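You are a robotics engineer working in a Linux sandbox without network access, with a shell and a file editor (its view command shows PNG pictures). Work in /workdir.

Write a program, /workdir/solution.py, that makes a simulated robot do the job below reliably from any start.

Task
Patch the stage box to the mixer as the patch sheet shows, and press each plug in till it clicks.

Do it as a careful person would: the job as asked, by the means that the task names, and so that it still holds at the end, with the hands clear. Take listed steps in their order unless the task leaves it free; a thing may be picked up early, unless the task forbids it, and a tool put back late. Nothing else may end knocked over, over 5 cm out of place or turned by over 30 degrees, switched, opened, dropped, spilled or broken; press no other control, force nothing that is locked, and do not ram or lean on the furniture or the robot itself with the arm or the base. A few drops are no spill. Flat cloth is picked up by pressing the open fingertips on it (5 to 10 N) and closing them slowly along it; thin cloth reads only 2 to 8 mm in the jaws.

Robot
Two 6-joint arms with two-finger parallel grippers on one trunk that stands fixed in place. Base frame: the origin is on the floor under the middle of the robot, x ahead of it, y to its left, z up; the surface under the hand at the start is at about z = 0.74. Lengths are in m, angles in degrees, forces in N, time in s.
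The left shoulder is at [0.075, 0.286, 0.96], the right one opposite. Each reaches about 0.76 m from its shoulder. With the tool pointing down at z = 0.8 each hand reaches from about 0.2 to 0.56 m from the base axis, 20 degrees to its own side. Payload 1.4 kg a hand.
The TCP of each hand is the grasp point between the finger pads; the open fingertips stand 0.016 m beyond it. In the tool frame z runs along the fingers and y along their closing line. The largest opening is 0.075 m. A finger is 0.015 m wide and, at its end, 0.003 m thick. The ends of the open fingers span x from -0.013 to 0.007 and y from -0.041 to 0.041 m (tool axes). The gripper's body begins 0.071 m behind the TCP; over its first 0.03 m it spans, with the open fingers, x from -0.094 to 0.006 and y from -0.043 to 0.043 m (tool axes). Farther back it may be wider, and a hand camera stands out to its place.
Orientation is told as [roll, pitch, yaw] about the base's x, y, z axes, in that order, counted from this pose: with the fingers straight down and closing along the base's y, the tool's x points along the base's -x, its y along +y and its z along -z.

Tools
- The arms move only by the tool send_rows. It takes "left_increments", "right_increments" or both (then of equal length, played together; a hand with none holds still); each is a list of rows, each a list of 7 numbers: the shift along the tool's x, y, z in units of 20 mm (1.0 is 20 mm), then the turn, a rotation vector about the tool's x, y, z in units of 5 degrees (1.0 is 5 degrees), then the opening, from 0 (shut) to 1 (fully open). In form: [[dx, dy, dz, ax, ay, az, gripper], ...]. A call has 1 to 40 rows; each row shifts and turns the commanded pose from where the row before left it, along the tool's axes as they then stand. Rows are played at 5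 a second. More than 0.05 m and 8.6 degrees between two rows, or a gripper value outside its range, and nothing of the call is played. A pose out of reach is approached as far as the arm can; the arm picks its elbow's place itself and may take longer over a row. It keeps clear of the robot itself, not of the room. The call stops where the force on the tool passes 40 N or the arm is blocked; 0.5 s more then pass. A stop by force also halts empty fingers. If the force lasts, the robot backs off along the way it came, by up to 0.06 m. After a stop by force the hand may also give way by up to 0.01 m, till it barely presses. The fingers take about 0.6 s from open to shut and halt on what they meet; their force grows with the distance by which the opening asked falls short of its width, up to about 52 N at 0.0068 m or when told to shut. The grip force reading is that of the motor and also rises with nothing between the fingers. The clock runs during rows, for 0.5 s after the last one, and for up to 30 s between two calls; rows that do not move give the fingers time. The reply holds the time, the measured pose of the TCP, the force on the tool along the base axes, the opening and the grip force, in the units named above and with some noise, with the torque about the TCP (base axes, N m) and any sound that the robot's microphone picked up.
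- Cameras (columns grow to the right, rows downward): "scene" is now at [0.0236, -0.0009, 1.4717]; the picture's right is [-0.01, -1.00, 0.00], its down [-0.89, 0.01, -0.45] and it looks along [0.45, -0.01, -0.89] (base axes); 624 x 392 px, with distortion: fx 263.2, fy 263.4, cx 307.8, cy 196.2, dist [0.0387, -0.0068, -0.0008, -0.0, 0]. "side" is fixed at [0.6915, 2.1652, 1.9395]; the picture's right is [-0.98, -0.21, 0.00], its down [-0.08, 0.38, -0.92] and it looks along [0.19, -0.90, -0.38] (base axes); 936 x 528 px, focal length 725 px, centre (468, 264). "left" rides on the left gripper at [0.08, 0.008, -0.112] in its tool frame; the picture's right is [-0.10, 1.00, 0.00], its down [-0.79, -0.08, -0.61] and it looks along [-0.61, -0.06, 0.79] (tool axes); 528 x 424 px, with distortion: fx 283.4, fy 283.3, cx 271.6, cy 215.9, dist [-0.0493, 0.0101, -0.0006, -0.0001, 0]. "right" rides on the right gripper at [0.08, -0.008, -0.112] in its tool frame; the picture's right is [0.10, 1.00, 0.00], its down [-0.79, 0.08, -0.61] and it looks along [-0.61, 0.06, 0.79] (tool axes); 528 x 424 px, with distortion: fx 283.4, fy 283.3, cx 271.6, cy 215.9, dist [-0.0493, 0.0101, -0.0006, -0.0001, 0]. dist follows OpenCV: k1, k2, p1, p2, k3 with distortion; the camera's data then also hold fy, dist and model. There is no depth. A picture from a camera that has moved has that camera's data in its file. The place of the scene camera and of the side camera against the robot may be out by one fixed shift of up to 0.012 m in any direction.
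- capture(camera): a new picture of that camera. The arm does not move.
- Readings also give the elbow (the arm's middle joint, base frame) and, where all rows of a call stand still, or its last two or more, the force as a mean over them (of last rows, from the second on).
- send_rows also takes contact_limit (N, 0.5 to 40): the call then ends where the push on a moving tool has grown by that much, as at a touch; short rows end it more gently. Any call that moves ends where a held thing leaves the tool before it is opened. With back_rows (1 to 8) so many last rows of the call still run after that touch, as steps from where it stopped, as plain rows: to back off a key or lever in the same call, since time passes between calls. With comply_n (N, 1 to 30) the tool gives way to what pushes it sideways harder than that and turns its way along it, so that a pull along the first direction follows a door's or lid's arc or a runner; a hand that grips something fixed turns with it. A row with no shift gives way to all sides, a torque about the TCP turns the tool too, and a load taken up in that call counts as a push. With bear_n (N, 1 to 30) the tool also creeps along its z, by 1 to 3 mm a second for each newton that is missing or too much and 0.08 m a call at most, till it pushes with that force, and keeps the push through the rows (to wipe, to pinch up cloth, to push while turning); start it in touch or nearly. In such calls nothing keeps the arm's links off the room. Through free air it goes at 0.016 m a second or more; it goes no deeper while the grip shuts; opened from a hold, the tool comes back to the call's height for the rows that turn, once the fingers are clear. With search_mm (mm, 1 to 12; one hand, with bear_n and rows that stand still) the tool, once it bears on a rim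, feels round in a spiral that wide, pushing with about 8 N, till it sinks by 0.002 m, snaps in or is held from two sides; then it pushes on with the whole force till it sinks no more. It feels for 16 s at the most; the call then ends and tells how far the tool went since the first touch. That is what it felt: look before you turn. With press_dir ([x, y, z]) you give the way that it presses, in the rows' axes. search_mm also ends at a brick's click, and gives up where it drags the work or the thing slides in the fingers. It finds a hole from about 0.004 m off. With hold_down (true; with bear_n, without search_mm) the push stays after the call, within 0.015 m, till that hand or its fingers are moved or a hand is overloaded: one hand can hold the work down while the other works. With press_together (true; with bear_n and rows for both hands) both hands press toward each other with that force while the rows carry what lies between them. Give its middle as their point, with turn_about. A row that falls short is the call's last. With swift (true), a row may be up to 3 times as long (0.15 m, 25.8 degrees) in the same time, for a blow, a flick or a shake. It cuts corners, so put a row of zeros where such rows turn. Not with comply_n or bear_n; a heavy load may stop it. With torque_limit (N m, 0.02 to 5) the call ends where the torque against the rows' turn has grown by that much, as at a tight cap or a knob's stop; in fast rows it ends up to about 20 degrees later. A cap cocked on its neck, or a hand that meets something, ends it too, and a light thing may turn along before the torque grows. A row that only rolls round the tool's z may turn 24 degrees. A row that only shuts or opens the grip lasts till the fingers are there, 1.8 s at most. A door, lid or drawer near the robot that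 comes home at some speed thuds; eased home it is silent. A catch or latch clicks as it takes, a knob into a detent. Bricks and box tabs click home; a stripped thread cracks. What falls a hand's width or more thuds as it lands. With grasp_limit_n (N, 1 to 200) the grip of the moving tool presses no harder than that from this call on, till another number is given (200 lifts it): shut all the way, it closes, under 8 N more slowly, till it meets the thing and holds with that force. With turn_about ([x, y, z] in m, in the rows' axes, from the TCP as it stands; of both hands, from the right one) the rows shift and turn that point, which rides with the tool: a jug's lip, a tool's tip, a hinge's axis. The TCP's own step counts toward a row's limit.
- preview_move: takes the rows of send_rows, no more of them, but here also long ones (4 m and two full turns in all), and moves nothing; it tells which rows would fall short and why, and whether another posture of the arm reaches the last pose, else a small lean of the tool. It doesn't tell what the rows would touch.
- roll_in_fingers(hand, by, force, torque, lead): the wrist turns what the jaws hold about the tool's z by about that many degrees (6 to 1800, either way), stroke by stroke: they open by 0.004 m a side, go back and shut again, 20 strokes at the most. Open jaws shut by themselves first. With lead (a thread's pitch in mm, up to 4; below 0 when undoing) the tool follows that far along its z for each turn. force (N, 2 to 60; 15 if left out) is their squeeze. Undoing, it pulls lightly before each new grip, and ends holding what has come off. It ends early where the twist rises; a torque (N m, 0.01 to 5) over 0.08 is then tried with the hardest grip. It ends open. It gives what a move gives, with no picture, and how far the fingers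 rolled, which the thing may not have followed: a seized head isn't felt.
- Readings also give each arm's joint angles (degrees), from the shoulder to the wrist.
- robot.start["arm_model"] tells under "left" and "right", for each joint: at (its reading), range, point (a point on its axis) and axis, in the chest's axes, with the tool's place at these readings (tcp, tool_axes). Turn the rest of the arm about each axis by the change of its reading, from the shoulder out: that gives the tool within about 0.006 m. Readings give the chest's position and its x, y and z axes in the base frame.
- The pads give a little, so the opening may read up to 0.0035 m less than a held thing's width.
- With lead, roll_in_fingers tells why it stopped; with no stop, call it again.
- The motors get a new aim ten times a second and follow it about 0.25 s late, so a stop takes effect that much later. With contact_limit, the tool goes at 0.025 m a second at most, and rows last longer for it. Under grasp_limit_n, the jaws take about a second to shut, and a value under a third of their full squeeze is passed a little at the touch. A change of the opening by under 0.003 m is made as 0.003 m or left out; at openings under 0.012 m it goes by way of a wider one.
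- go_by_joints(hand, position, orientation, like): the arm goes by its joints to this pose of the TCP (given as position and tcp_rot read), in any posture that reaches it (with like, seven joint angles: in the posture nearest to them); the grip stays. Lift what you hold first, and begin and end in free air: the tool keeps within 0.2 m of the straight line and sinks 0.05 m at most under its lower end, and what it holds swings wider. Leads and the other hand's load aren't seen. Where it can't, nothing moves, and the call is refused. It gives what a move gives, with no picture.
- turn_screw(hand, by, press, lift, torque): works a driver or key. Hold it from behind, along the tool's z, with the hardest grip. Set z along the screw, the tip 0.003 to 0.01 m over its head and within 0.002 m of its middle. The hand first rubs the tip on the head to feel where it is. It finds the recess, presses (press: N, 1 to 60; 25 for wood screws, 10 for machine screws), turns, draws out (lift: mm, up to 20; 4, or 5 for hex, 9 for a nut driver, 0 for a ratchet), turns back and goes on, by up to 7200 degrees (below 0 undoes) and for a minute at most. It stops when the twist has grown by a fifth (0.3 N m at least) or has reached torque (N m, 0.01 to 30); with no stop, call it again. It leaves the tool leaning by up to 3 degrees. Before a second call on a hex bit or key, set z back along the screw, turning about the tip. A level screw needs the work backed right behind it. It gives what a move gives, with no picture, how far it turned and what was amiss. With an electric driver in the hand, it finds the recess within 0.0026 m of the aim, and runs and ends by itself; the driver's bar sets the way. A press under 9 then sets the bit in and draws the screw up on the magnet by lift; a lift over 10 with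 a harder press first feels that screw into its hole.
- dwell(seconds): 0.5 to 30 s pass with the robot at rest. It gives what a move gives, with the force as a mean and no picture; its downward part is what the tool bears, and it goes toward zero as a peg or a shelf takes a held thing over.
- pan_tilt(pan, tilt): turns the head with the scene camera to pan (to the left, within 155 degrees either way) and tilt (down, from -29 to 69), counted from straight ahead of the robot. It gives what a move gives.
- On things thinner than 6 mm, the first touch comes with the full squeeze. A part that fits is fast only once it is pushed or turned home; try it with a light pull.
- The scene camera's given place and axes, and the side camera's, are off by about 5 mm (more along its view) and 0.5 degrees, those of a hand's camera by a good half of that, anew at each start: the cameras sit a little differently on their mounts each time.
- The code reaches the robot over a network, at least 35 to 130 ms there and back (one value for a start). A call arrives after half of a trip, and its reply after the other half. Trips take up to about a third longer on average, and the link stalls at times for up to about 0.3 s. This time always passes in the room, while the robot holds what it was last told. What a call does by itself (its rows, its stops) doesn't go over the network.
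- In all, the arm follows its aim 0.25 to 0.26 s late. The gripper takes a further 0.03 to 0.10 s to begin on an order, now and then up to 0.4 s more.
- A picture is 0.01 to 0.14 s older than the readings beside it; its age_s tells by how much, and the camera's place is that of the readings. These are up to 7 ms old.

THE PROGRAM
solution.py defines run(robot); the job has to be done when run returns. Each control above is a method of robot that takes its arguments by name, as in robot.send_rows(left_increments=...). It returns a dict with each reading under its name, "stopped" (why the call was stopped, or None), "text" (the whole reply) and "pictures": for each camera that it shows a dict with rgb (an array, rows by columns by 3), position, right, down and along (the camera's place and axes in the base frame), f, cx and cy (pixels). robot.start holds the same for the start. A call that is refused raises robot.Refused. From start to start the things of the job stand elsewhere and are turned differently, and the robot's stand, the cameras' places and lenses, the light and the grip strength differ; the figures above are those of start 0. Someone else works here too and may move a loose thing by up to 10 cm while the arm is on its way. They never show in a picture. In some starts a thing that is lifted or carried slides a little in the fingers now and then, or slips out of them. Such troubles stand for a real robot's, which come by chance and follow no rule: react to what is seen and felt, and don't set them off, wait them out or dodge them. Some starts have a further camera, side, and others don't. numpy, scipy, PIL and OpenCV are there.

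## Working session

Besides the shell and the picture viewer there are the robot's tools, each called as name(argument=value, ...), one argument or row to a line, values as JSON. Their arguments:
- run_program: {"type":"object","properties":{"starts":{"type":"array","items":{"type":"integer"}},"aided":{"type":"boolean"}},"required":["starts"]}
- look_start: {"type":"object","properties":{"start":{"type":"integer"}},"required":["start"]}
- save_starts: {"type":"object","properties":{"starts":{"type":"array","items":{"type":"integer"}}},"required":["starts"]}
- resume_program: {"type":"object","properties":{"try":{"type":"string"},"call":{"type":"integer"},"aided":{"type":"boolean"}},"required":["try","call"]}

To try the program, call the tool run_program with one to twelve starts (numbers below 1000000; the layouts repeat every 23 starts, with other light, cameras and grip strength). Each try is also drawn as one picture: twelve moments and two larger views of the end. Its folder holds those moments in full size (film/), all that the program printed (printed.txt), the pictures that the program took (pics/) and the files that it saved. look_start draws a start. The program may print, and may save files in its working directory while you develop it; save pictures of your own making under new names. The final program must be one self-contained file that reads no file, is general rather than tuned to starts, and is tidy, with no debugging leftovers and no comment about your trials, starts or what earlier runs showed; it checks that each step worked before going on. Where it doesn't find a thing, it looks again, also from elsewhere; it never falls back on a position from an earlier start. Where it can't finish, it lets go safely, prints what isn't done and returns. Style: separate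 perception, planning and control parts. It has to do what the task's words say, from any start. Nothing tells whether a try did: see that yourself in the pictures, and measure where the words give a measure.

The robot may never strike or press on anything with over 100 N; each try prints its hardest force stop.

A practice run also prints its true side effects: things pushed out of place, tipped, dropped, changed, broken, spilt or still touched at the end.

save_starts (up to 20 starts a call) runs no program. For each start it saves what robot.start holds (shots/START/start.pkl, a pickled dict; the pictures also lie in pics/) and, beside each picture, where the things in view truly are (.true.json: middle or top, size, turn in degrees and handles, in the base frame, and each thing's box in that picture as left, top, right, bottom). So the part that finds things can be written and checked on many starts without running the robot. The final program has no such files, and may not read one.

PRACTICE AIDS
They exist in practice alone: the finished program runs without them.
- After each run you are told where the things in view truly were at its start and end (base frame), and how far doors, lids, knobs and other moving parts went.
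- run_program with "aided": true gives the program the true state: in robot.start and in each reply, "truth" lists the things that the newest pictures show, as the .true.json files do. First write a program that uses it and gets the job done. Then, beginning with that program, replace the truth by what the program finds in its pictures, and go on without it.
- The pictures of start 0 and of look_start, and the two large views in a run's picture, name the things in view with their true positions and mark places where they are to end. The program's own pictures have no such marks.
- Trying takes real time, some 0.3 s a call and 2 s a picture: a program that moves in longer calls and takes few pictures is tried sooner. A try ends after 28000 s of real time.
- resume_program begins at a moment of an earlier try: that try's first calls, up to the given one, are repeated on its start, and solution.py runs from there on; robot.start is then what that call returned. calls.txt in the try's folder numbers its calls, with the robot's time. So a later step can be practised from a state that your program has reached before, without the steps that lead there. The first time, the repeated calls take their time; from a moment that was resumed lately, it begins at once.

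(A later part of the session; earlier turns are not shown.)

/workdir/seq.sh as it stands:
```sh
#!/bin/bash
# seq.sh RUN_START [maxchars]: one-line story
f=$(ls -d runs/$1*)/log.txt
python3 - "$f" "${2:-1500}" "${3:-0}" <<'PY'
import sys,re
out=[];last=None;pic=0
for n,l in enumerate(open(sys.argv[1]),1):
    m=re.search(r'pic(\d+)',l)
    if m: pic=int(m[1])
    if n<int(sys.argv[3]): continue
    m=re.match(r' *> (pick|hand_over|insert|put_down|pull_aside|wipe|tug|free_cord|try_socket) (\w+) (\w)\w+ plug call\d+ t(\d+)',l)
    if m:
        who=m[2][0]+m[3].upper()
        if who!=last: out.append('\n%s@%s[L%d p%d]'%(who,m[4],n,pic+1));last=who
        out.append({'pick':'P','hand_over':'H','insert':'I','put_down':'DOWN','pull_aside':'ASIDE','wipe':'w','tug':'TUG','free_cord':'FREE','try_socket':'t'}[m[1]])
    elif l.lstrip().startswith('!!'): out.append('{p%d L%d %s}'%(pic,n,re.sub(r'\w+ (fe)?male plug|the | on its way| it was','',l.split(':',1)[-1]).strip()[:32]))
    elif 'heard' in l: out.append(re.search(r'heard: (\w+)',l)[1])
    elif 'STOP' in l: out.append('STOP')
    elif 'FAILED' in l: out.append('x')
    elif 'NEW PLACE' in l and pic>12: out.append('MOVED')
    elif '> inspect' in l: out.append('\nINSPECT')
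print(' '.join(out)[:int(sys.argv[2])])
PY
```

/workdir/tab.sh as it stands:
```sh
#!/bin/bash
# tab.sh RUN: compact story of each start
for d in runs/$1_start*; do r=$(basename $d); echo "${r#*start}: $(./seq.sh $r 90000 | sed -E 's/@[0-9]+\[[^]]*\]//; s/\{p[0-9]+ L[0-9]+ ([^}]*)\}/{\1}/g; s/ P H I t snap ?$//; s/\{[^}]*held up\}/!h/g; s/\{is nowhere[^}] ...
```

run_program(
  starts=[59,61,62,63,64,65,66,73,77,78,81,83],
)

```text
start 59: the program ran to its end; ended at 1320 s after 1085 calls; force stops 0; side effects: none; picture: runs/032_start59/film.png
truly, at the start (base frame, m): red lead middle [0.494, -0.458, 0.744]; red female plug middle [0.368, -0.389, 0.75], turned 66.0 degrees; red male plug middle [0.35, -0.435, 0.75], turned -87.0 degrees; blue lead middle [0.442, 0.15, 0.744]; blue female plug middle [0.299, 0.173, 0.75], turned -84.0 degrees; blue male plug middle [0.298, 0.123, 0.75], turned 74.0 degrees; yellow lead middle [0.521, 0.445, 0.744]; yellow female plug middle [0.382, 0.408, 0.75], turned 98.0 degrees; yellow male plug middle [0.401, 0.362, 0.75], turned -57.0 degrees; green lead middle [0.495, -0.264, 0.744]; green female plug middle [0.35, -0.261, 0.75], turned -76.0 degrees; green male plug middle [0.356, -0.31, 0.75], turned -64.0 degrees; orange lead middle [0.478, 0.229, 0.744]; orange female plug middle [0.343, 0.28, 0.75], turned 62.0 degrees; orange male plug middle [0.332, 0.231, 0.75], turned -93.0 degrees; six channel mixer middle [0.324, -0.069, 0.77], turned -90.0 degrees
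truly, at the end (base frame, m): red lead middle [0.514, -0.048, 0.899]; red female plug middle [0.507, 0.036, 0.817], turned -4.0 degrees; red male plug middle [0.39, -0.047, 0.816], turned 0.0 degrees; blue lead middle [0.501, 0.05, 0.837]; blue female plug middle [0.504, -0.008, 0.817], turned -3.0 degrees; blue male plug middle [0.391, 0.041, 0.816], turned -1.0 degrees; yellow lead middle [0.461, -0.07, 0.892]; yellow female plug middle [0.501, -0.052, 0.817], turned -3.0 degrees; yellow male plug middle [0.389, -0.179, 0.816], turned 0.0 degrees; green lead middle [0.503, -0.048, 0.894]; green female plug middle [0.495, -0.139, 0.817], turned -5.0 degrees; green male plug middle [0.391, -0.003, 0.816], turned -3.0 degrees; orange lead middle [0.502, -0.123, 0.87]; orange female plug middle [0.492, -0.183, 0.817], turned -2.0 degrees; orange male plug middle [0.39, -0.135, 0.816], turned 0.0 degrees; six channel mixer middle [0.324, -0.069, 0.77], turned -90.0 degrees
All leads are patched as the sheet shows.
SEATED 10 rM1

start 61: the program ran to its end; ended at 2049 s after 1644 calls; force stops 0; side effects: none; picture: runs/032_start61/film.png
truly, at the start (base frame, m): red lead middle [0.548, -0.307, 0.744]; red female plug middle [0.403, -0.307, 0.75], turned 94.0 degrees; red male plug middle [0.41, -0.357, 0.75], turned -58.0 degrees; blue lead middle [0.472, 0.13, 0.768]; blue female plug middle [0.372, 0.23, 0.75], turned -46.0 degrees; blue male plug middle [0.345, 0.188, 0.75], turned -128.0 degrees; yellow lead middle [0.498, 0.491, 0.744]; yellow female plug middle [0.358, 0.455, 0.75], turned 97.0 degrees; yellow male plug middle [0.377, 0.409, 0.75], turned -57.0 degrees; green lead middle [0.448, -0.203, 0.744]; green female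 plug middle [0.302, -0.191, 0.75], turned -138.0 degrees; green male plug middle [0.309, -0.24, 0.75], turned 163.0 degrees; orange lead middle [0.4, 0.23, 0.744]; orange female plug middle [0.278, 0.308, 0.75], turned 50.0 degrees; orange male plug middle [0.258, 0.263, 0.75], turned -104.0 degrees; six channel mixer middle [0.319, -0.013, 0.77], turned -90.0 degrees
truly, at the end (base frame, m): red lead middle [0.444, 0.03, 0.848]; red female plug middle [0.509, 0.082, 0.817], turned -1.0 degrees; red male plug middle [0.385, 0.008, 0.816], turned 0.0 degrees; blue lead middle [0.453, 0.004, 0.839]; blue female plug middle [0.508, 0.039, 0.817], turned -2.0 degrees; blue male plug middle [0.387, 0.096, 0.816], turned 0.0 degrees; yellow lead middle [0.469, -0.009, 0.862]; yellow female plug middle [0.506, -0.005, 0.817], turned -2.0 degrees; yellow male plug middle [0.385, -0.123, 0.816], turned 2.0 degrees; green lead middle [0.423, -0.09, 0.845]; green female plug middle [0.503, -0.093, 0.817], turned -4.0 degrees; green male plug middle [0.386, 0.052, 0.817], turned -1.0 degrees; orange lead middle [0.505, -0.08, 0.848]; orange female plug middle [0.5, -0.137, 0.817], turned 1.0 degrees; orange male plug middle [0.385, -0.08, 0.816], turned 1.0 degrees
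All leads are patched as the sheet shows.
SEATED 10 oF1 yM5 bM4 rM3

start 62: the program ran to its end; ended at 2213 s after 1576 calls; force stops 1, the hardest at 40 N; side effects: none; picture: runs/032_start62/film.png
truly, at the start (base frame, m): red lead middle [0.405, -0.38, 0.744]; red female plug middle [0.287, -0.296, 0.75], turned 59.0 degrees; red male plug middle [0.264, -0.341, 0.75], turned -93.0 degrees; blue lead middle [0.477, 0.262, 0.744]; blue female plug middle [0.344, 0.291, 0.75], turned 91.0 degrees; blue male plug middle [0.343, 0.241, 0.75], turned -82.0 degrees; yellow lead middle [0.437, 0.424, 0.745]; yellow female plug middle [0.308, 0.488, 0.75], turned -102.0 degrees; yellow male plug middle [0.291, 0.442, 0.75], turned -86.0 degrees; green lead middle [0.415, -0.276, 0.744]; green female plug middle [0.307, -0.18, 0.75], turned -116.0 degrees; green male plug middle [0.279, -0.221, 0.75], turned -105.0 degrees; orange lead middle [0.312, 0.38, 0.744]; orange female plug middle [0.181, 0.319, 0.75], turned 150.0 degrees; orange male plug middle [0.208, 0.277, 0.75], turned -69.0 degrees; six channel mixer middle [0.27, 0.049, 0.77], turned -91.0 degrees
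truly, at the end (base frame, m): red lead middle [0.363, 0.078, 0.844]; red female plug middle [0.442, 0.153, 0.817], turned -1.0 degrees; red male plug middle [0.373, 0.109, 0.761], turned -4.0 degrees; blue lead middle [0.382, 0.114, 0.835]; blue female plug middle [0.443, 0.11, 0.817], turned 0.0 degrees; blue male plug middle [0.337, 0.157, 0.816], turned 3.0 degrees; yellow lead middle [0.418, -0.049, 0.877]; yellow female plug middle [0.442, 0.066, 0.817], turned 0.0 degrees; yellow male plug middle [0.334, -0.062, 0.816], turned 0.0 degrees; green lead middle [0.382, -0.024, 0.885]; green female plug middle [0.442, -0.022, 0.817], turned -2.0 degrees; green male plug middle [0.337, 0.113, 0.816], turned 0.0 degrees; orange lead middle [0.44, 0.003, 0.845]; orange female plug middle [0.441, -0.066, 0.817], turned 0.0 degrees; orange male plug middle [0.334, -0.018, 0.816], turned 0.0 degrees; six channel mixer middle [0.27, 0.049, 0.77], turned -91.0 degrees
Not done: the red male plug is not in mixer socket 3
SEATED 9 rF1 rM12

start 63: the program ran to its end; ended at 1386 s after 1122 calls; force stops 0; side effects: none; picture: runs/032_start63/film.png
truly, at the start (base frame, m): red lead middle [0.526, -0.415, 0.744]; red female plug middle [0.419, -0.317, 0.75], turned 52.0 degrees; red male plug middle [0.391, -0.359, 0.75], turned -100.0 degrees; blue lead middle [0.466, 0.259, 0.744]; blue female plug middle [0.324, 0.231, 0.75], turned -64.0 degrees; blue male plug middle [0.341, 0.184, 0.75], turned 94.0 degrees; yellow lead middle [0.524, 0.493, 0.744]; yellow female plug middle [0.39, 0.44, 0.75], turned 104.0 degrees; yellow male plug middle [0.415, 0.396, 0.75], turned -50.0 degrees; green lead middle [0.462, -0.194, 0.744]; green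 female plug middle [0.316, -0.206, 0.75], turned -129.0 degrees; green male plug middle [0.331, -0.253, 0.75], turned -178.0 degrees; orange lead middle [0.461, 0.348, 0.744]; orange female plug middle [0.317, 0.357, 0.75], turned 79.0 degrees; orange male plug middle [0.321, 0.307, 0.75], turned -75.0 degrees; six channel mixer middle [0.339, -0.005, 0.77], turned -91.0 degrees
truly, at the end (base frame, m): red lead middle [0.513, -0.003, 0.894]; red female plug middle [0.508, 0.1, 0.817], turned 0.0 degrees; red male plug middle [0.406, 0.015, 0.816], turned -1.0 degrees; blue lead middle [0.519, 0.08, 0.838]; blue female plug middle [0.508, 0.056, 0.817], turned 0.0 degrees; blue male plug middle [0.409, 0.104, 0.816], turned 0.0 degrees; yellow lead middle [0.504, -0.046, 0.908]; yellow female plug middle [0.508, 0.012, 0.817], turned 0.0 degrees; yellow male plug middle [0.402, -0.117, 0.816], turned -1.0 degrees; green lead middle [0.449, -0.072, 0.894]; green female plug middle [0.508, -0.076, 0.817], turned -1.0 degrees; green male plug middle [0.407, 0.059, 0.816], turned 0.0 degrees; orange lead middle [0.443, -0.165, 0.884]; orange female plug middle [0.508, -0.12, 0.817], turned -1.0 degrees; orange male plug middle [0.404, -0.073, 0.816], turned -2.0 degrees
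All leads are patched as the sheet shows.
SEATED 10 bM1

start 64: the program ran to its end; ended at 1549 s after 1276 calls; force stops 0; side effects: none; picture: runs/032_start64/film.png
truly, at the start (base frame, m): red lead middle [0.408, -0.413, 0.744]; red female plug middle [0.264, -0.404, 0.75], turned 91.0 degrees; red male plug middle [0.268, -0.453, 0.75], turned -62.0 degrees; blue lead middle [0.393, 0.14, 0.744]; blue female plug middle [0.248, 0.141, 0.75], turned -76.0 degrees; blue male plug middle [0.255, 0.092, 0.75], turned 82.0 degrees; yellow lead middle [0.524, 0.374, 0.744]; yellow female plug middle [0.38, 0.362, 0.75], turned 87.0 degrees; yellow male plug middle [0.391, 0.313, 0.75], turned -67.0 degrees; green lead middle [0.523, -0.32, 0.744]; green female plug middle [0.404, -0.31, 0.75], turned 104.0 degrees; green male plug middle [0.426, -0.355, 0.75], turned -61.0 degrees; orange lead middle [0.555, 0.232, 0.744]; orange female plug middle [0.413, 0.261, 0.75], turned 71.0 degrees; orange male plug middle [0.41, 0.211, 0.75], turned -83.0 degrees; six channel mixer middle [0.325, -0.113, 0.77], turned -91.0 degrees
truly, at the end (base frame, m): red lead middle [0.501, -0.08, 0.857]; red female plug middle [0.508, -0.002, 0.817], turned -1.0 degrees; red male plug middle [0.392, -0.093, 0.816], turned -1.0 degrees; blue lead middle [0.499, -0.011, 0.826]; blue female plug middle [0.507, -0.045, 0.817], turned -2.0 degrees; blue male plug middle [0.395, -0.004, 0.816], turned -1.0 degrees; yellow lead middle [0.492, -0.198, 0.868]; yellow female plug middle [0.504, -0.09, 0.817], turned -2.0 degrees; yellow male plug middle [0.388, -0.224, 0.816], turned -1.0 degrees; green lead middle [0.47, -0.16, 0.882]; green female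 plug middle [0.503, -0.177, 0.817], turned -1.0 degrees; green male plug middle [0.393, -0.048, 0.816], turned -1.0 degrees; orange lead middle [0.51, -0.223, 0.882]; orange female plug middle [0.496, -0.224, 0.822], turned -2.0 degrees; orange male plug middle [0.39, -0.18, 0.816], turned -1.0 degrees; six channel mixer middle [0.325, -0.113, 0.77], turned -92.0 degrees
All leads are patched as the sheet shows.
SEATED 10 oF1 bM1

start 65: the program ran to its end; ended at 1680 s after 1353 calls; force stops 0; side effects: none; picture: runs/032_start65/film.png
truly, at the start (base frame, m): red lead middle [0.559, -0.476, 0.744]; red female plug middle [0.419, -0.442, 0.75], turned 81.0 degrees; red male plug middle [0.414, -0.492, 0.75], turned -71.0 degrees; blue lead middle [0.64, 0.086, 0.745]; blue female plug middle [0.497, 0.105, 0.75], turned -11.0 degrees; blue male plug middle [0.496, 0.055, 0.75], turned 89.0 degrees; yellow lead middle [0.484, 0.281, 0.744]; yellow female plug middle [0.342, 0.309, 0.75], turned 71.0 degrees; yellow male plug middle [0.34, 0.259, 0.75], turned -83.0 degrees; green lead middle [0.465, -0.396, 0.744]; green female plug middle [0.321, -0.383, 0.75], turned -80.0 degrees; green male plug middle [0.324, -0.433, 0.75], turned -69.0 degrees; orange lead middle [0.519, 0.115, 0.744]; orange female plug middle [0.374, 0.104, 0.75], turned 105.0 degrees; orange male plug middle [0.386, 0.055, 0.75], turned -73.0 degrees; six channel mixer middle [0.422, -0.156, 0.77], turned -93.0 degrees
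truly, at the end (base frame, m): red lead middle [0.6, -0.141, 0.895]; red female plug middle [0.592, -0.033, 0.817], turned 0.0 degrees; red male plug middle [0.49, -0.137, 0.816], turned -2.0 degrees; blue lead middle [0.591, -0.061, 0.846]; blue female plug middle [0.592, -0.076, 0.816], turned 0.0 degrees; blue male plug middle [0.494, -0.049, 0.817], turned -1.0 degrees; yellow lead middle [0.563, -0.166, 0.911]; yellow female plug middle [0.593, -0.121, 0.817], turned 0.0 degrees; yellow male plug middle [0.484, -0.269, 0.816], turned -2.0 degrees; green lead middle [0.534, -0.221, 0.866]; green female plug middle [0.593, -0.208, 0.817], turned -2.0 degrees; green male plug middle [0.492, -0.093, 0.816], turned -3.0 degrees; orange lead middle [0.544, -0.204, 0.824]; orange female plug middle [0.594, -0.252, 0.817], turned 2.0 degrees; orange male plug middle [0.485, -0.225, 0.816], turned -2.0 degrees; six channel mixer middle [0.422, -0.156, 0.77], turned -93.0 degrees
All leads are patched as the sheet shows.
SEATED 10 oM1 bF2 rM1

start 66: the program ran to its end; ended at 1538 s after 1272 calls; force stops 0; side effects: none; picture: runs/032_start66/film.png
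truly, at the start (base frame, m): red lead middle [0.488, -0.42, 0.744]; red female plug middle [0.344, -0.404, 0.75], turned 88.0 degrees; red male plug middle [0.346, -0.454, 0.75], turned -65.0 degrees; blue lead middle [0.511, 0.124, 0.744]; blue female plug middle [0.368, 0.142, 0.75], turned -83.0 degrees; blue male plug middle [0.369, 0.092, 0.75], turned 76.0 degrees; yellow lead middle [0.57, 0.337, 0.744]; yellow female plug middle [0.427, 0.314, 0.75], turned 96.0 degrees; yellow male plug middle [0.442, 0.266, 0.75], turned 26.0 degrees; green lead middle [0.461, -0.318, 0.744]; green female plug middle [0.32, -0.281, 0.75], turned -89.0 degrees; green male plug middle [0.315, -0.331, 0.75], turned -78.0 degrees; orange lead middle [0.44, 0.248, 0.744]; orange female plug middle [0.296, 0.258, 0.75], turned -155.0 degrees; orange male plug middle [0.3, 0.208, 0.75], turned -76.0 degrees; six channel mixer middle [0.378, -0.106, 0.77], turned -88.0 degrees
truly, at the end (base frame, m): red lead middle [0.568, -0.079, 0.861]; red female plug middle [0.552, 0.015, 0.816], turned -1.0 degrees; red male plug middle [0.444, -0.081, 0.816], turned 2.0 degrees; blue lead middle [0.541, -0.012, 0.844]; blue female plug middle [0.552, -0.029, 0.817], turned 1.0 degrees; blue male plug middle [0.441, 0.006, 0.816], turned 2.0 degrees; yellow lead middle [0.551, -0.179, 0.89]; yellow female plug middle [0.551, -0.074, 0.817], turned 0.0 degrees; yellow male plug middle [0.449, -0.213, 0.816], turned 3.0 degrees; green lead middle [0.512, -0.162, 0.898]; green female plug middle [0.55, -0.161, 0.817], turned -2.0 degrees; green male plug middle [0.443, -0.037, 0.816], turned 2.0 degrees; orange lead middle [0.479, -0.24, 0.821]; orange female plug middle [0.549, -0.205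, 0.817], turned -1.0 degrees; orange male plug middle [0.446, -0.17, 0.816], turned 2.0 degrees; six channel mixer middle [0.378, -0.106, 0.77], turned -88.0 degrees
All leads are patched as the sheet shows.
SEATED 10 oF3 yM1

start 73: the program ran to its end; ended at 1814 s after 1418 calls; force stops 1, the hardest at 40 N; side effects: none; picture: runs/032_start73/film.png
truly, at the start (base frame, m): red lead middle [0.432, -0.423, 0.744]; red female plug middle [0.288, -0.404, 0.75], turned 87.0 degrees; red male plug middle [0.289, -0.454, 0.75], turned -66.0 degrees; blue lead middle [0.536, 0.057, 0.744]; blue female plug middle [0.42, 0.142, 0.75], turned -174.0 degrees; blue male plug middle [0.394, 0.099, 0.75], turned 134.0 degrees; yellow lead middle [0.505, 0.336, 0.744]; yellow female plug middle [0.364, 0.371, 0.75], turned 68.0 degrees; yellow male plug middle [0.359, 0.321, 0.75], turned -86.0 degrees; green lead middle [0.468, -0.29, 0.744]; green female plug middle [0.323, -0.294, 0.75], turned -39.0 degrees; green male plug middle [0.332, -0.343, 0.75], turned -122.0 degrees; orange lead middle [0.463, 0.208, 0.744]; orange female plug middle [0.319, 0.226, 0.75], turned 75.0 degrees; orange male plug middle [0.32, 0.176, 0.75], turned -79.0 degrees; six channel mixer middle [0.334, -0.112, 0.77], turned -92.0 degrees
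truly, at the end (base frame, m): red lead middle [0.462, -0.01, 0.827]; red female plug middle [0.5, -0.009, 0.816], turned -5.0 degrees; red male plug middle [0.397, -0.097, 0.816], turned -2.0 degrees; blue lead middle [0.468, -0.084, 0.925]; blue female plug middle [0.496, -0.053, 0.817], turned -5.0 degrees; blue male plug middle [0.403, -0.01, 0.816], turned -5.0 degrees; yellow lead middle [0.448, -0.136, 0.89]; yellow female plug middle [0.492, -0.096, 0.817], turned -5.0 degrees; yellow male plug middle [0.388, -0.229, 0.817], turned -2.0 degrees; green lead middle [0.504, -0.103, 0.891]; green female plug middle [0.483, -0.184, 0.817], turned -5.0 degrees; green male plug middle [0.4, -0.053, 0.816], turned -4.0 degrees; orange lead middle [0.493, -0.151, 0.846]; orange female plug middle [0.479, -0.228, 0.817], turned -5.0 degrees; orange male plug middle [0.391, -0.184, 0.816], turned -1.0 degrees; six channel mixer middle [0.329, -0.114, 0.77], turned -94.0 degrees
All leads are patched as the sheet shows.
SEATED 10 gF1 yM3 bM1

start 77: the program ran to its end; ended at 1841 s after 1407 calls; force stops 0; side effects: none; picture: runs/032_start77/film.png
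truly, at the start (base frame, m): red lead middle [0.459, -0.421, 0.745]; red female plug middle [0.32, -0.449, 0.75], turned 93.0 degrees; red male plug middle [0.332, -0.497, 0.75], turned 120.0 degrees; blue lead middle [0.375, 0.161, 0.744]; blue female plug middle [0.233, 0.131, 0.75], turned -65.0 degrees; blue male plug middle [0.25, 0.084, 0.75], turned 97.0 degrees; yellow lead middle [0.469, 0.324, 0.746]; yellow female plug middle [0.333, 0.371, 0.75], turned -100.0 degrees; yellow male plug middle [0.323, 0.325, 0.75], turned -84.0 degrees; green lead middle [0.43, -0.351, 0.745]; green female plug middle [0.285, -0.336, 0.75], turned -90.0 degrees; green male plug middle [0.289, -0.386, 0.75], turned 95.0 degrees; orange lead middle [0.45, 0.276, 0.744]; orange female plug middle [0.307, 0.243, 0.75], turned -68.0 degrees; orange male plug middle [0.327, 0.199, 0.75], turned -65.0 degrees; six channel mixer middle [0.279, -0.116, 0.77], turned -94.0 degrees
truly, at the end (base frame, m): red lead middle [0.463, -0.114, 0.887]; red female plug middle [0.458, -0.013, 0.817], turned -2.0 degrees; red male plug middle [0.347, -0.098, 0.816], turned -3.0 degrees; blue lead middle [0.426, -0.014, 0.818]; blue female plug middle [0.459, -0.056, 0.817], turned 0.0 degrees; blue male plug middle [0.352, -0.01, 0.816], turned -4.0 degrees; yellow lead middle [0.426, -0.116, 0.886]; yellow female plug middle [0.459, -0.1, 0.817], turned 1.0 degrees; yellow male plug middle [0.338, -0.23, 0.816], turned -3.0 degrees; green lead middle [0.458, -0.097, 0.901]; green female plug middle [0.459, -0.188, 0.817], turned 0.0 degrees; green male plug middle [0.35, -0.055, 0.816], turned -1.0 degrees; orange lead middle [0.445, -0.157, 0.861]; orange female plug middle [0.458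, -0.231, 0.817], turned 2.0 degrees; orange male plug middle [0.341, -0.186, 0.816], turned -4.0 degrees; six channel mixer middle [0.279, -0.116, 0.77], turned -94.0 degrees
All leads are patched as the sheet shows.
SEATED 10 gM6 rM1

start 78: the program ran to its end; ended at 1461 s after 1139 calls; force stops 0; side effects: none; picture: runs/032_start78/film.png
truly, at the start (base frame, m): red lead middle [0.556, -0.413, 0.745]; red female plug middle [0.412, -0.411, 0.75], turned 79.0 degrees; red male plug middle [0.418, -0.46, 0.75], turned 96.0 degrees; blue lead middle [0.608, 0.044, 0.744]; blue female plug middle [0.494, 0.129, 0.75], turned -175.0 degrees; blue male plug middle [0.467, 0.087, 0.75], turned 169.0 degrees; yellow lead middle [0.598, 0.305, 0.744]; yellow female plug middle [0.461, 0.353, 0.75], turned 63.0 degrees; yellow male plug middle [0.452, 0.304, 0.75], turned -91.0 degrees; green lead middle [0.587, -0.351, 0.745]; green female plug middle [0.45, -0.303, 0.75], turned -105.0 degrees; green male plug middle [0.443, -0.351, 0.75], turned -94.0 degrees; orange lead middle [0.486, 0.215, 0.744]; orange female plug middle [0.341, 0.22, 0.75], turned 80.0 degrees; orange male plug middle [0.347, 0.17, 0.75], turned -74.0 degrees; six channel mixer middle [0.374, -0.116, 0.77], turned -88.0 degrees
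truly, at the end (base frame, m): red lead middle [0.544, -0.064, 0.909]; red female plug middle [0.558, 0.0, 0.817], turned 0.0 degrees; red male plug middle [0.44, -0.092, 0.816], turned 3.0 degrees; blue lead middle [0.548, -0.019, 0.848]; blue female plug middle [0.558, -0.044, 0.817], turned 0.0 degrees; blue male plug middle [0.436, -0.004, 0.816], turned 2.0 degrees; yellow lead middle [0.435, -0.134, 0.861]; yellow female plug middle [0.558, -0.088, 0.817], turned 1.0 degrees; yellow male plug middle [0.444, -0.223, 0.816], turned 3.0 degrees; green lead middle [0.558, -0.064, 0.869]; green female plug middle [0.559, -0.176, 0.818], turned -1.0 degrees; green male plug middle [0.439, -0.047, 0.816], turned 3.0 degrees; orange lead middle [0.494, -0.207, 0.832]; orange female plug middle [0.558, -0.22, 0.817], turned 1.0 degrees; orange male plug middle [0.443, -0.179, 0.816], turned 2.0 degrees; six channel mixer middle [0.374, -0.116, 0.77], turned -88.0 degrees
All leads are patched as the sheet shows.
SEATED 10

start 81: the program ran to its end; ended at 1605 s after 1292 calls; force stops 0; side effects: none; picture: runs/032_start81/film.png
truly, at the start (base frame, m): red lead middle [0.542, -0.479, 0.744]; red female plug middle [0.398, -0.475, 0.75], turned 93.0 degrees; red male plug middle [0.403, -0.525, 0.75], turned -60.0 degrees; blue lead middle [0.529, 0.032, 0.745]; blue female plug middle [0.374, 0.061, 0.75], turned 78.0 degrees; blue male plug middle [0.401, 0.017, 0.75], turned 66.0 degrees; yellow lead middle [0.407, 0.329, 0.744]; yellow female plug middle [0.27, 0.281, 0.75], turned 102.0 degrees; yellow male plug middle [0.294, 0.237, 0.75], turned -52.0 degrees; green lead middle [0.385, -0.356, 0.744]; green female plug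 middle [0.242, -0.374, 0.75], turned -69.0 degrees; green male plug middle [0.255, -0.422, 0.75], turned -60.0 degrees; orange lead middle [0.544, 0.083, 0.745]; orange female plug middle [0.433, 0.169, 0.75], turned -117.0 degrees; orange male plug middle [0.404, 0.134, 0.75], turned 68.0 degrees; six channel mixer middle [0.329, -0.159, 0.77], turned -85.0 degrees
truly, at the end (base frame, m): red lead middle [0.45, -0.055, 0.815]; red female plug middle [0.508, -0.05, 0.817], turned 1.0 degrees; red male plug middle [0.393, -0.131, 0.816], turned 6.0 degrees; blue lead middle [0.484, -0.018, 0.904]; blue female plug middle [0.508, -0.094, 0.817], turned 2.0 degrees; blue male plug middle [0.386, -0.044, 0.816], turned 4.0 degrees; yellow lead middle [0.506, -0.242, 0.896]; yellow female plug middle [0.508, -0.138, 0.817], turned 2.0 degrees; yellow male plug middle [0.405, -0.262, 0.816], turned 6.0 degrees; green lead middle [0.438, -0.218, 0.869]; green female plug middle [0.508, -0.226, 0.817], turned -2.0 degrees; green male plug middle [0.389, -0.087, 0.816], turned 6.0 degrees; orange lead middle [0.515, -0.246, 0.833]; orange female plug middle [0.508, -0.27, 0.817], turned 0.0 degrees; orange male plug middle [0.401, -0.219, 0.816], turned 5.0 degrees; six channel mixer middle [0.329, -0.159, 0.77], turned -85.0 degrees
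All leads are patched as the sheet shows.
SEATED 10 oF3

start 83: the program ran to its end; ended at 1390 s after 1119 calls; force stops 0; side effects: none; picture: runs/032_start83/film.png
truly, at the start (base frame, m): red lead middle [0.459, -0.347, 0.745]; red female plug middle [0.316, -0.329, 0.75], turned 81.0 degrees; red male plug middle [0.316, -0.378, 0.75], turned 96.0 degrees; blue lead middle [0.489, 0.232, 0.744]; blue female plug middle [0.345, 0.244, 0.75], turned -80.0 degrees; blue male plug middle [0.348, 0.194, 0.75], turned 78.0 degrees; yellow lead middle [0.544, 0.443, 0.747]; yellow female plug middle [0.417, 0.488, 0.75], turned -29.0 degrees; yellow male plug middle [0.398, 0.445, 0.75], turned 83.0 degrees; green lead middle [0.546, -0.284, 0.745]; green female plug middle [0.408, -0.233, 0.75], turned -100.0 degrees; green male plug middle [0.402, -0.284, 0.75], turned -116.0 degrees; orange lead middle [0.519, 0.365, 0.745]; orange female plug middle [0.376, 0.359, 0.75], turned 101.0 degrees; orange male plug middle [0.384, 0.311, 0.75], turned 97.0 degrees; six channel mixer middle [0.378, 0.003, 0.77], turned -91.0 degrees
truly, at the end (base frame, m): red lead middle [0.542, 0.037, 0.834]; red female plug middle [0.567, 0.115, 0.817], turned -2.0 degrees; red male plug middle [0.445, 0.024, 0.816], turned -4.0 degrees; blue lead middle [0.539, 0.091, 0.841]; blue female plug middle [0.565, 0.071, 0.817], turned 0.0 degrees; blue male plug middle [0.447, 0.112, 0.816], turned -1.0 degrees; yellow lead middle [0.507, -0.019, 0.857]; yellow female plug middle [0.565, 0.027, 0.817], turned -1.0 degrees; yellow male plug middle [0.442, -0.108, 0.816], turned 0.0 degrees; green lead middle [0.557, 0.038, 0.893]; green female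 plug middle [0.562, -0.061, 0.817], turned -3.0 degrees; green male plug middle [0.446, 0.067, 0.816], turned -1.0 degrees; orange lead middle [0.481, -0.14, 0.824]; orange female plug middle [0.559, -0.105, 0.817], turned -3.0 degrees; orange male plug middle [0.442, -0.065, 0.816], turned -1.0 degrees
All leads are patched as the sheet shows.
SEATED 10
```

```bash
cd /workdir && ./tab.sh 032 44 16; ./seq.sh 032_start64 2500; ./seq.sh 032_start62 3500
```

```text
59:  gF:PHItt. bF oF oM yF rF rM:PH!mHIt. yM bM gM IN:SPECT!?!? 
61:  gF:PHHIt. bF oF:PH!?HIt. oM yF rF rM:PH!mH!mH!mDOWN yM:PHHHx!hFREExHx!hFREETUGHx!hFREEDOWNx!hFRE bM:PSTOPxTUG!ePH!lH!?H!?DOWNx gM:PHHIt. rM:PHHHIt. bM IN:SPECT!?!? 
62:  gF:PHItt. bF oF:PIt. oM yF:PHItt. rF:PH!mHIt. rM:PHHHSTOPx!eP!nP!c yM bM gM rM:P!nP!nP!nP!nP!nPASIDEP!nP!nP!nP!n IN:SPECT!e!? 
63:  gF bF oF oM yF rF:PHItttt. rM yM bM:PH!?HIt. gM IN:SPECT!?!? 
64:  gF:PHHItt. bF:PHHIt. oF:Pthudx!hPHItt. oM yF rF:PHHIt. rM yM bM:PH!mHIt. gM:PMOVEDHIt. IN:SPECT!?!? 
65:  gF:PHHIt. oF oM:PH!mHIt. bF:PASIDEP!lP!ePDOWN yF rF rM:PHSTOPx!hPHHIt. yM bM gM IN:SPECT!?!? 
66:  gF:PHHIt. bF oF:PH!?H!?H!?DOWN rF rM yF oF oM yM:PSTOPxTUG!e bM gM:PHHIt. IN:SPECT!?!? 
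73:  gF:PxTUGHHItMOVED!wIt. bF oF:PHItt. oM yF:PHItt. rF:PHHIt. rM yM:PHItxtx!gItSTOPxtx!gItMOVED!wDOWN bM:PH!mHIt. gM yM:PHItt. IN:SPECT!?!? 
77:  gF:PHHIt. bF:PHHIt. oF oM yF rF rM:PHx!hFREExHIt. yM bM gM:P!nP!nPx!nP!nP!nP!nPHHHHIt. IN:SPECT!?!? 
78:  gF:PHHIt. bF oF oM yF rF rM:PHHIt. yM bM gM IN:SPECT!?!? 
81:  gF:PHHIt. bF oF:PH!mH!mH!mDOWNx rF rM yF oF oM yM bM gM:PHHIt. IN:SPECT!?!? 
83:  gF bF oF oM yF:PHHIt. rF rM yM bM gM IN:SPECT!?!? 

gF@142[L40 p20] P H H I t t snap 
bF@305[L141 p44] P H H I t snap 
oF@456[L215 p63] P thud x {p66 L235 left arm was held up} P H I t t snap 
oM@615[L328 p86] P H I t snap 
yF@737[L387 p103] P H I t snap 
rF@856[L447 p117] P H H I t snap 
rM@1027[L517 p135] P H I t snap 
yM@1160[L580 p150] P H I t snap 
bM@1262[L633 p164] P H {p170 L655 right hand missed} H I t snap 
gM@1435[L700 p181] P MOVED H I t snap 
INSPECT {p199 L781 !! All leads are patched as shee} {p199 L782 !! SEATED 10 oF1 bM1}

gF@145[L41 p23] P H I t t snap 
bF@273[L134 p43] P H I t snap 
oF@372[L198 p59] P I t snap 
oM@457[L249 p69] P H I t snap 
yF@569[L309 p84] P H I t t snap 
rF@727[L416 p106] P H {p112 L442 left hand missed} H I t snap 
rM@884[L494 p124] P H H H STOP x {p140 L544 is not in left hand} P {p152 L567 is nowhere to be seen} P {p153 L576 no hand can take  where it lies} 
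yM@1148[L578 p154] P H I t snap 
bM@1318[L644 p172] P H I t snap 
gM@1493[L718 p192] P H I t snap 
rM@1580[L774 p206] P {p216 L791 is nowhere to be seen} P {p227 L809 is nowhere to be seen} P {p238 L827 is nowhere to be seen} P {p249 L845 is nowhere to be seen} P {p262 L872 is nowhere to be seen} P ASIDE P {p276 L901 is nowhere to be seen} P {p287 L919 is nowhere to be seen} P {p300 L944 is nowhere to be seen} P {p310 L958 is nowhere to be seen} 
INSPECT {p312 L975 is not in mixer socket 3} {p312 L976 !! SEATED 9 rF1 rM12}
```

```bash
cd /workdir && sed -n '215,328p;760,790p' runs/032_start64/log.txt | cut -c1-190
```

```text
> pick orange female plug call357 t456 cpu46
 > locate orange female plug call357 t456 cpu46
   found orange male fr0.58 s1.00 n79 sc4.0 st1 [399.5 203.4 750.2] [ 1.  -0.1 -0. ]
   found orange female fr0.24 s0.99 n89 sc4.0 st1 [403.  253.4 751.1] [ 1.  -0.1  0. ]
   found yellow female fr0.16 s1.00 n83 sc4.0 st1 [374.2 350.5 750.7] [1.  0.2 0. ]
   found yellow male fr0.53 s0.98 n80 sc4.0 st1 [384.4 300.7 752.2] [ 1.   0.2 -0. ]
  scan pic63 om[421 202 750] of[425 252 751] yf[396 355 751] ym[406 305 752]
  pic63 mixer share 0.00 n0/0 [0. 0. 0. 0. 0. 0.]
  pic63 stage box share 0.93 n39/42 [-6.3  3.4 -3.8  0.2  1.3 -0.4]
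 picks ['1.7 left N7 b114 f-0 o38', '2.0 left N6 b125 f-0 o38']
 pic64 left fit orange female share 0.94 n84 sc3.3 fr0.27 st1 [-1.   1.1  3.3 -0.4 -0.4  0.5] 
 settle [ 1.   1.6  0.3 -0.3  0.5 -0.1]
 pic65 left fit orange female share 0.94 n80 sc2.5 fr0.29 st1 [ 0.4 -1.1 -0.5 -0.1  0.2 -0.2] 
 settle [-0.4 -1.  -0.3  0.1  0.2 -0. ]
 pic66 left fit orange female share 0.99 n59 sc1.7 fr0.22 st1 [-0.4 -1.2 -1.   0.8  0.1 -0.8] 
 study_grasp left N9 b114 f0 w18.1
 > lift_clear orange female plug call371 t473 cpu48
  hoist [array([ 400.,  284., 1293.]), array([ 413.,  138., 1093.])] land [469.2 136.9 753.1]
  #372 left {} t474 F [-1.3  1.4 -1.6] w 0.0 STOP stopped in row 4 (left hand): the held thing left the tool; the commanded pose is now the measured one ['heard: thud', 'stopped in row 4 (le
  follow FAILED lag [-2.1 -0.3 -0.8 -0.1  0.2 -0. ] left miss [ -49.2 -386.4  179.3   39.9   16.1  -63.8] goal [ 400.   284.3 1293.2] q [ 24.1  -9.7  73.3  58.2 127.5 -70.5] now [  8.5  13.8
!! orange female plug: the left arm was held up on its way
> recover orange female plug call372 t474 cpu49
> pick orange female plug call378 t482 cpu49
 > locate orange female plug call378 t482 cpu49
   found orange female fr0.25 s1.00 n92 sc4.0 st1 [407.8 262.6 752.9] [ 1.  -0.1 -0. ]
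   found orange male fr0.59 s0.99 n80 sc4.0 st1 [398.6 203.7 751.2] [ 1.  -0.1 -0. ]
   found yellow female fr0.17 s1.00 n92 sc4.0 st1 [373.1 349.7 752.9] [ 1.   0.2 -0. ]
   found yellow male fr0.61 s0.99 n80 sc4.0 st1 [383.7 300.3 753.1] [ 1.   0.2 -0. ]
  scan pic67 om[421 202 751] of[430 261 752] yf[395 355 752] ym[405 305 753]
  pic67 mixer share 0.00 n0/0 [0. 0. 0. 0. 0. 0.]
  pic67 stage box share 0.00 n0/0 [0. 0. 0. 0. 0. 0.]
 picks ['1.9 left N8 b114 f-1 o38', '2.5 left N7 b125 f-1 o38']
 pic68 left fit orange female share 0.97 n87 sc3.4 fr0.27 st1 [ 0.2  1.1  3.3 -0.1 -1.1 -0.1] 
 settle [ 0.2  0.3 -0.3  0.  -0.1  0.1]
 pic69 left fit orange female share 0.94 n80 sc2.7 fr0.30 st1 [ 0.5 -0.3  0.4 -0.   0.3  0. ] 
 settle [ 0.9 -0.7  0.1 -0.1  0.1  0.2]
 pic70 left fit orange female share 0.99 n59 sc1.7 fr0.21 st1 [ 0.4  0.  -0.4  0.4  0.1 -1.2] 
 study_grasp left N8 b114 f1 w18.2
 > lift_clear orange female plug call394 t501 cpu51
  hoist [array([ 401.,  286., 1293.]), array([ 414.,  140., 1093.])] land [469.2 136.9 753.1]
> hand_over orange female plug call406 t518 cpu51
 next_hand_over R34 b32 f15 at [342. 118. 967.] gap 5
 pic71 left fit orange female share 0.96 n57 sc0.5 fr0.15 st1 [0.1 0.  0.2 0.  0.2 0. ] 
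 study_grasp left N8 b114 f1 w18.2
 pic72 right fit orange female share 0.93 n68 sc4.0 fr0.12 st1 [-2.  -0.4  4.1  0.9  0.4  0.4] 
 settle [-1.1 -1.5  0.9  0.1  0.4  0.5]
 pic73 right fit orange female share 0.93 n64 sc3.9 fr0.09 st1 [ 2.7  0.6 -0.5  0.6 -2.2 -0.2] 
 settle [ 0.2 -0.3 -0.5 -0.1 -0.1  0. ]
 pic74 right fit orange female share 0.92 n69 sc4.0 fr0.19 st1 [-1.6  0.5 -0.1 -0.4  1.3 -0. ] 
 study_grasp right R35 b33 f14 w18.6
> insert orange female plug call434 t551 cpu53
 pic75 right fit orange female share 0.89 n68 sc3.4 fr0.24 st1 [ 0.3  0.2 -0.3  0.5 -0.4 -0.4] 
 study_grasp right R36 b33 f14 w18.6
 > try_socket orange female plug call449 t571 cpu54
  pic76 right fit orange female share 0.88 n58 sc3.5 fr0.24 st1 [-0.3  0.  -0.2 -0.6  1.   1.7] 
  study_grasp right R36 b34 f13 w18.6
  pic76 stage box share 0.92 n176/192 [-0.9 -0.6 -2.2 -0.3 -0.  -0.1]
  sight_socket tip [ 1.4  2.  22.1] tilt [-0.3  0.8  2.1] F [ 0.3 -0.4  3.1]
  settle [ 0.2 -0.4 -0.1 -0.1 -0.1  0.2]
  pic77 right fit orange female share 0.91 n60 sc3.3 fr0.21 st1 [ 0.8  0.2 -0.8 -0.2  1.2 -0.6] 
  study_grasp right R37 b35 f14 w18.6
  pic77 stage box share 0.91 n174/190 [-1.2  0.4 -1.8 -0.2 -0.1 -0. ]
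  sight_socket tip [-0.2  0.5  6.3] tilt [-0.2  1.3 -0.6] F [ 1.1 -0.5  0.6]
  settle [ 1.1 -0.1  0.4  0.1 -0.   0.1]
  pic78 right fit orange female share 0.93 n59 sc3.3 fr0.18 st1 [ 1.4 -0.  -0.1 -0.1 -1.8 -1.3] 
  study_grasp right R37 b33 f16 w18.6
  pic78 stage box share 0.90 n172/192 [-0.5 -0.6 -1.3 -0.3 -0.1 -0.2]
  sight_socket tip [0.6 0.7 0.6] tilt [-0.1 -1.8 -1.2] F [ 1.3  0.8 -0.4]
  press 3N [-0.   0.8  9.2 -0.1  0.1 -0.1]
  pic79 right fit orange female share 0.91 n60 sc3.3 fr0.18 st1 [-0.9 -0.6  0.2 -0.9  1.   0.9] 
  study_grasp right R37 b35 f16 w18.6
  pic79 stage box share 0.90 n176/195 [-1.5 -0.2 -2.1 -0.3  0.1 -0.1]
  sight_socket tip [-0.3 -0.1 -1.1] tilt [-1.   0.9  0.9] F [-1.7 -0.4  1.8]
  press 8N [-0.8  0.1  7.4  0.   0.3 -0. ]
  pic80 right fit orange female share 0.91 n60 sc3.3 fr0.16 st1 [ 0.   0.  -0.   0.   0.1 -0.1] 
  study_grasp right R37 b35 f16 w18.6
  pic80 stage box share 0.91 n178/195 [-2.3 -1.1 -3.  -0.2  0.3 -0.2]
  sight_socket tip [-0.3 -0.1 -1.8] tilt [-0.9  1.   0.9] F [0.4 0.1 6. ]
  press 0N [0.9 0.4 9.2 0.1 0.  0.1]
 > try_socket orange female plug call464 t584 cpu55
  pic81 right fit orange female share 0.88 n58 sc3.3 fr0.22 st1 [ 0.1  0.1 -0.   0.1 -0.1  0.1] 
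  study_grasp right R37 b35 f15 w18.6
  pic81 stage box share 0.91 n183/201 [-0.4 -0.9 -1.2 -0.3 -0.1 -0.2]
  sight_socket tip [-1.4 -0.2  8.5] tilt [-0.7  1.2  1.1] F [0.  0.7 0.4]
  settle [ 0.1 -0.4 -0.3 -0.3  0.1  0.2]
  pic82 right fit orange female share 0.90 n59 sc3.3 fr0.22 st1 [-0.3 -0.   0.2  0.1 -0.1  0.1] 
  study_grasp right R37 b35 f15 w18.6
  pic82 stage box share 0.91 n178/196 [ 0.1 -1.6 -1.4 -0.2 -0.1 -0.3]
  sight_socket tip [-0.8  0.5  8.5] tilt [0.4 0.2 0.3] F [0.6 1.  0. ]
  settle [-0.3 -0.2  0.   0.1 -0.   0. ]
  pic83 right fit orange female share 0.91 n60 sc3.3 fr0.20 st1 [ 0.2  0.1 -0.2 -0.1  0.4 -0.3] 
  study_grasp right R37 b35 f15 w18.6
  pic83 stage box share 0.90 n172/191 [-0.4 -1.4 -1.7 -0.3 -0.1 -0.2]
  sight_socket tip [ 0.8 -0.3  2.5] tilt [-0.2  0.3 -0.4] F [-1.2 -0.2 -0.9]
  press 3N [ 0.7  0.2  9.9 -0.1 -0.1  0.1]
  pic84 right fit orange female share 0.85 n56 sc3.3 fr0.19 st1 [-1.5  0.1  0.1  0.   2.2  0. ] 
  study_grasp right R37 b37 f15 w18.6
  pic84 stage box share 0.90 n171/191 [-1.  -1.1 -2.2 -0.2  0.1 -0.2]
  sight_socket tip [-0.5 -0.1 -0.6] tilt [-0.1  1.9  0.1] F [1.  0.1 2.8]
  press 8N [-0.8  0.8  8.1  0.   0.1  0.1]
  pic85 right fit orange female share 0.88 n58 sc3.3 fr0.18 st1 [-0.1 -0.1  0.1 -0.  -0.1 -0.2] 
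  study_grasp right R37 b37 f15 w18.6
  pic85 stage box share 0.89 n170/191 [-2.4 -0.3 -3.2 -0.3  0.2 -0.1]
  sight_socket tip [-0.8 -0.2 -1.5] tilt [-0.   1.9 -0.2] F [3.4 1.5 5.5]
  > drive_home orange female plug call484 t601 cpu56
   press 10N [-0.9  1.2  4.6  0.2  0.2 -0.1]
   press 14N [-2.8  0.1  2.8  0.3  0.6 -0. ]
   #487 right {} t604 F [-2.8  0.1 18.4] w 0.0186   []
   press 18N [-4.3  1.   0.9  0.3  1.2  0.1]
   #488 right {} t606 F [-1.6  0.8 19.9] w 0.0186   ['heard: snap']
   press 22N [-7.5  0.4 -6.5  0.3  1.7 -0. ]
   press 0N [ 0.7  0.9  0.6  0.4  0.1 -0. ]
 follow lag [-4.7 -1.1 -6.5] F [ 1.4  0.8 -0.9]
> pick orange male plug call495 t615 cpu56
   press 10N [-1.2  1.   0.6  0.1  0.3  0.1]
   press 0N [ 0.4  0.7  2.  -0.1 -0.   0.2]
> inspect () call1268 t1536 cpu110
 pic197 mixer share 1.00 n287/288 [0.8 0.3 0.6 0.1 0.  0.1]
 pic197 right fit orange male share 0.88 n65 sc3.9 fr0.16 st1 [ 1.3 -0.5 -2.9  0.8  2.8  0.6] 
 pic197 right fit red male share 0.88 n65 sc4.0 fr0.21 st1 [ 0.7  0.  -1.7  0.1  1.4  0.3] 
 pic197 right fit yellow male share 0.91 n67 sc4.0 fr0.21 st1 [ 0.4 -0.4 -1.8  1.1  1.2  0.3] 
 pic197 right fit blue male share 0.92 n68 sc3.5 fr0.26 st1 [-0.1  0.   0.3 -0.9  1.5  1.8] 
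 pic197 right fit green male share 0.91 n67 sc3.8 fr0.34 st1 [ 0.6  0.1 -1.3 -1.   2.   0.5] 
 look_into_sockets {'orange male plug': np.float64(-2.9), 'red male plug': np.float64(-1.7), 'yellow male plug': np.float64(-1.8), 'blue male plug': np.float64(0.3), 'green male plug': np.fl
 pic198 stage box share 0.98 n217/221 [ 0.8 -1.7  0.1  0.1  0.2 -0.3]
 pic198 right fit green female share 0.93 n73 sc3.9 fr0.23 st1 [-0.2  0.2  0.9  0.6  3.1  1.2] 
 pic198 right fit blue female share 0.83 n65 sc3.4 fr0.23 st1 [-0.3 -0.3  0.4 -0.6  2.6 -0.6] 
 pic198 right fit orange female share 0.98 n30 sc2.7 fr0.21 st1 [-0.5 -1.2  5.9  4.5 -8.1 24.8] 
 pic198 right fit yellow female share 0.93 n32 sc3.1 fr0.25 st0 [ 1.1 -0.5 -0.8  0.3 -0.3  0. ] 
 pic198 right fit red female share 0.97 n76 sc4.0 fr0.18 st1 [ 0.1  0.  -0.6 -0.2  1.5 -0.1] 
 look_into_sockets {'green female plug': np.float64(0.9), 'blue female plug': np.float64(0.4), 'orange female plug': np.float64(5.9), 'yellow female plug': np.float64(-0.8), 'red female plug
 pic199 stage box share 0.96 n186/194 [-0.6 -2.1 -1.5 -0.1  0.1 -0.2]
 pic199 right fit orange female share 0.94 n35 sc3.3 fr0.37 st0 [ 0.7 -1.1  1.6  5.1 -3.4  0. ] 
 look_into_sockets {'orange female plug': np.float64(1.6)}
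> withdraw () call1275 t1546 cpu112
!! All leads are patched as the sheet shows.
!! SEATED 10 oF1 bM1
```

```bash
cd /workdir && grep -n "heard\|RELAX\|follow lag\|follow FAILED" runs/032_start64/log.txt | cut -c1-170 | sed -n 1,60p; cat multi.py | head -40; cat where.py | head -30
```

```text
137:   #222 right {} t294 F [-0.8  0.2 20.9] w 0.0182   ['heard: snap']
140: follow lag [-4.3 -1.3 -6.7] F [ 2.1  0.3 -1.2]
212:   #350 left {} t444 F [-0.8  2.5 13.2] w 0.0182   ['heard: snap']
233:  #372 left {} t474 F [-1.3  1.4 -1.6] w 0.0 STOP stopped in row 4 (left hand): the held thing left the tool; the commanded pose is now the measured one ['heard: thud
234:  follow FAILED lag [-2.1 -0.3 -0.8 -0.1  0.2 -0. ] left miss [ -49.2 -386.4  179.3   39.9   16.1  -63.8] goal [ 400.   284.3 1293.2] q [ 24.1  -9.7  73.3  58.2 127.5
324:   #488 right {} t606 F [-1.6  0.8 19.9] w 0.0186   ['heard: snap']
327: follow lag [-4.7 -1.1 -6.5] F [ 1.4  0.8 -0.9]
384:   #592 right {} t727 F [ 0.6  1.6 13.5] w 0.0184   ['heard: snap']
444:   #693 right {} t845 F [-0.7  0.9 15.9] w 0.0181   ['heard: snap']
514:   #835 right {} t1016 F [ 3.4  6.4 12.9] w 0.0181   ['heard: snap']
577:   #946 left {} t1148 F [ 0.5 -1.2 17.5] w 0.0184   ['heard: snap']
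602: follow lag [6.9 2.2 5.6] F [ 0.2 -0.5  2. ]
630:   #1034 right {} t1252 F [ 3.7  0.7 14. ] w 0.0186   ['heard: snap']
697:   #1177 right {} t1424 F [-1.   0.9 13.9] w 0.0184   ['heard: snap']
759:   #1261 left {} t1524 F [-0.1 -0.3 10.9] w 0.0181   ['heard: snap']
"""python3 multi.py RUN:pic,pic RUN:pic ... [-c cols] [-s scale] [-r]"""
from show import *
a=sys.argv[1:];opt=lambda k,d:float(a.pop(a.index(k)+1)) if k in a else d
sc=opt('-s',1.0);cols=int(opt('-c',3));raw='-r' in a;ims=[];names=[]
for x in a:
    if x[0]=='-': continue
    run,ns=x.split(':');L,pic,d=load(run.replace('/','_start'))
    for n in [k for part in ns.split(',') for k in range(int(part.split('-')[0]),int(part.split('-')[-1])+1)]:
        p=pic(n);im=cv2.resize(np.ascontiguousarray(p.rgb[...,::-1]),None,fx=sc,fy=sc,interpolation=cv2.INTER_CUBIC if sc>1 else cv2.INTER_AREA)
        for f in L['fits']:
            if f[1]!=n or raw: continue
            p.pose=f[2]
            if f[0]=='plug': dots(im,p.project(apply(f[5],plug_edges(p,f[5],f[3],f[4],f[6])[:,:3])),sc,(255,0,255))
            else: dots(im,p.project(apply(f[4],PANEL_EDGES[f[3]][:,:3])),sc,(0,255,0))
        ims.append(im);names.append(f'{run}:{n} {p.hand[0]}')
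mont(ims,cols,'v/a.png',1,names)
"""python3 where.py RUN x y z from to [count]: the pictures that show a point best"""
from show import *
a=sys.argv[1:];ims=[];names=[]
for x in a:
    run,pt,rng,cnt=x.split(':');L,pic,d=load(run.replace('/','_start'));pt=np.array(eval(pt))/1000;lo,hi=map(int,rng.split('-'))
    c=[]
    for n in range(lo,min(hi,max(L['pics']))+1):
        m=L['pics'][n];q=apply(inverse(m['pose']),pt);px=q[:2]/q[2]*m['focal']+m['centre']
        if q[2]>0 and 40<px[0]<490 and 40<px[1]<330: c.append((n,px))
    for n,px in c[:int(cnt)]:
        p=pic(n);x0,y0=np.clip(px.astype(int),(80,80),(448,344))
        ims.append(cv2.resize(np.ascontiguousarray(p.rgb[y0-80:y0+80,x0-80:x0+80,::-1]),None,fx=2,fy=2,interpolation=cv2.INTER_CUBIC));names.append(f'{run}:{n}')
mont(ims,5,'v/a.png',1,names)
```

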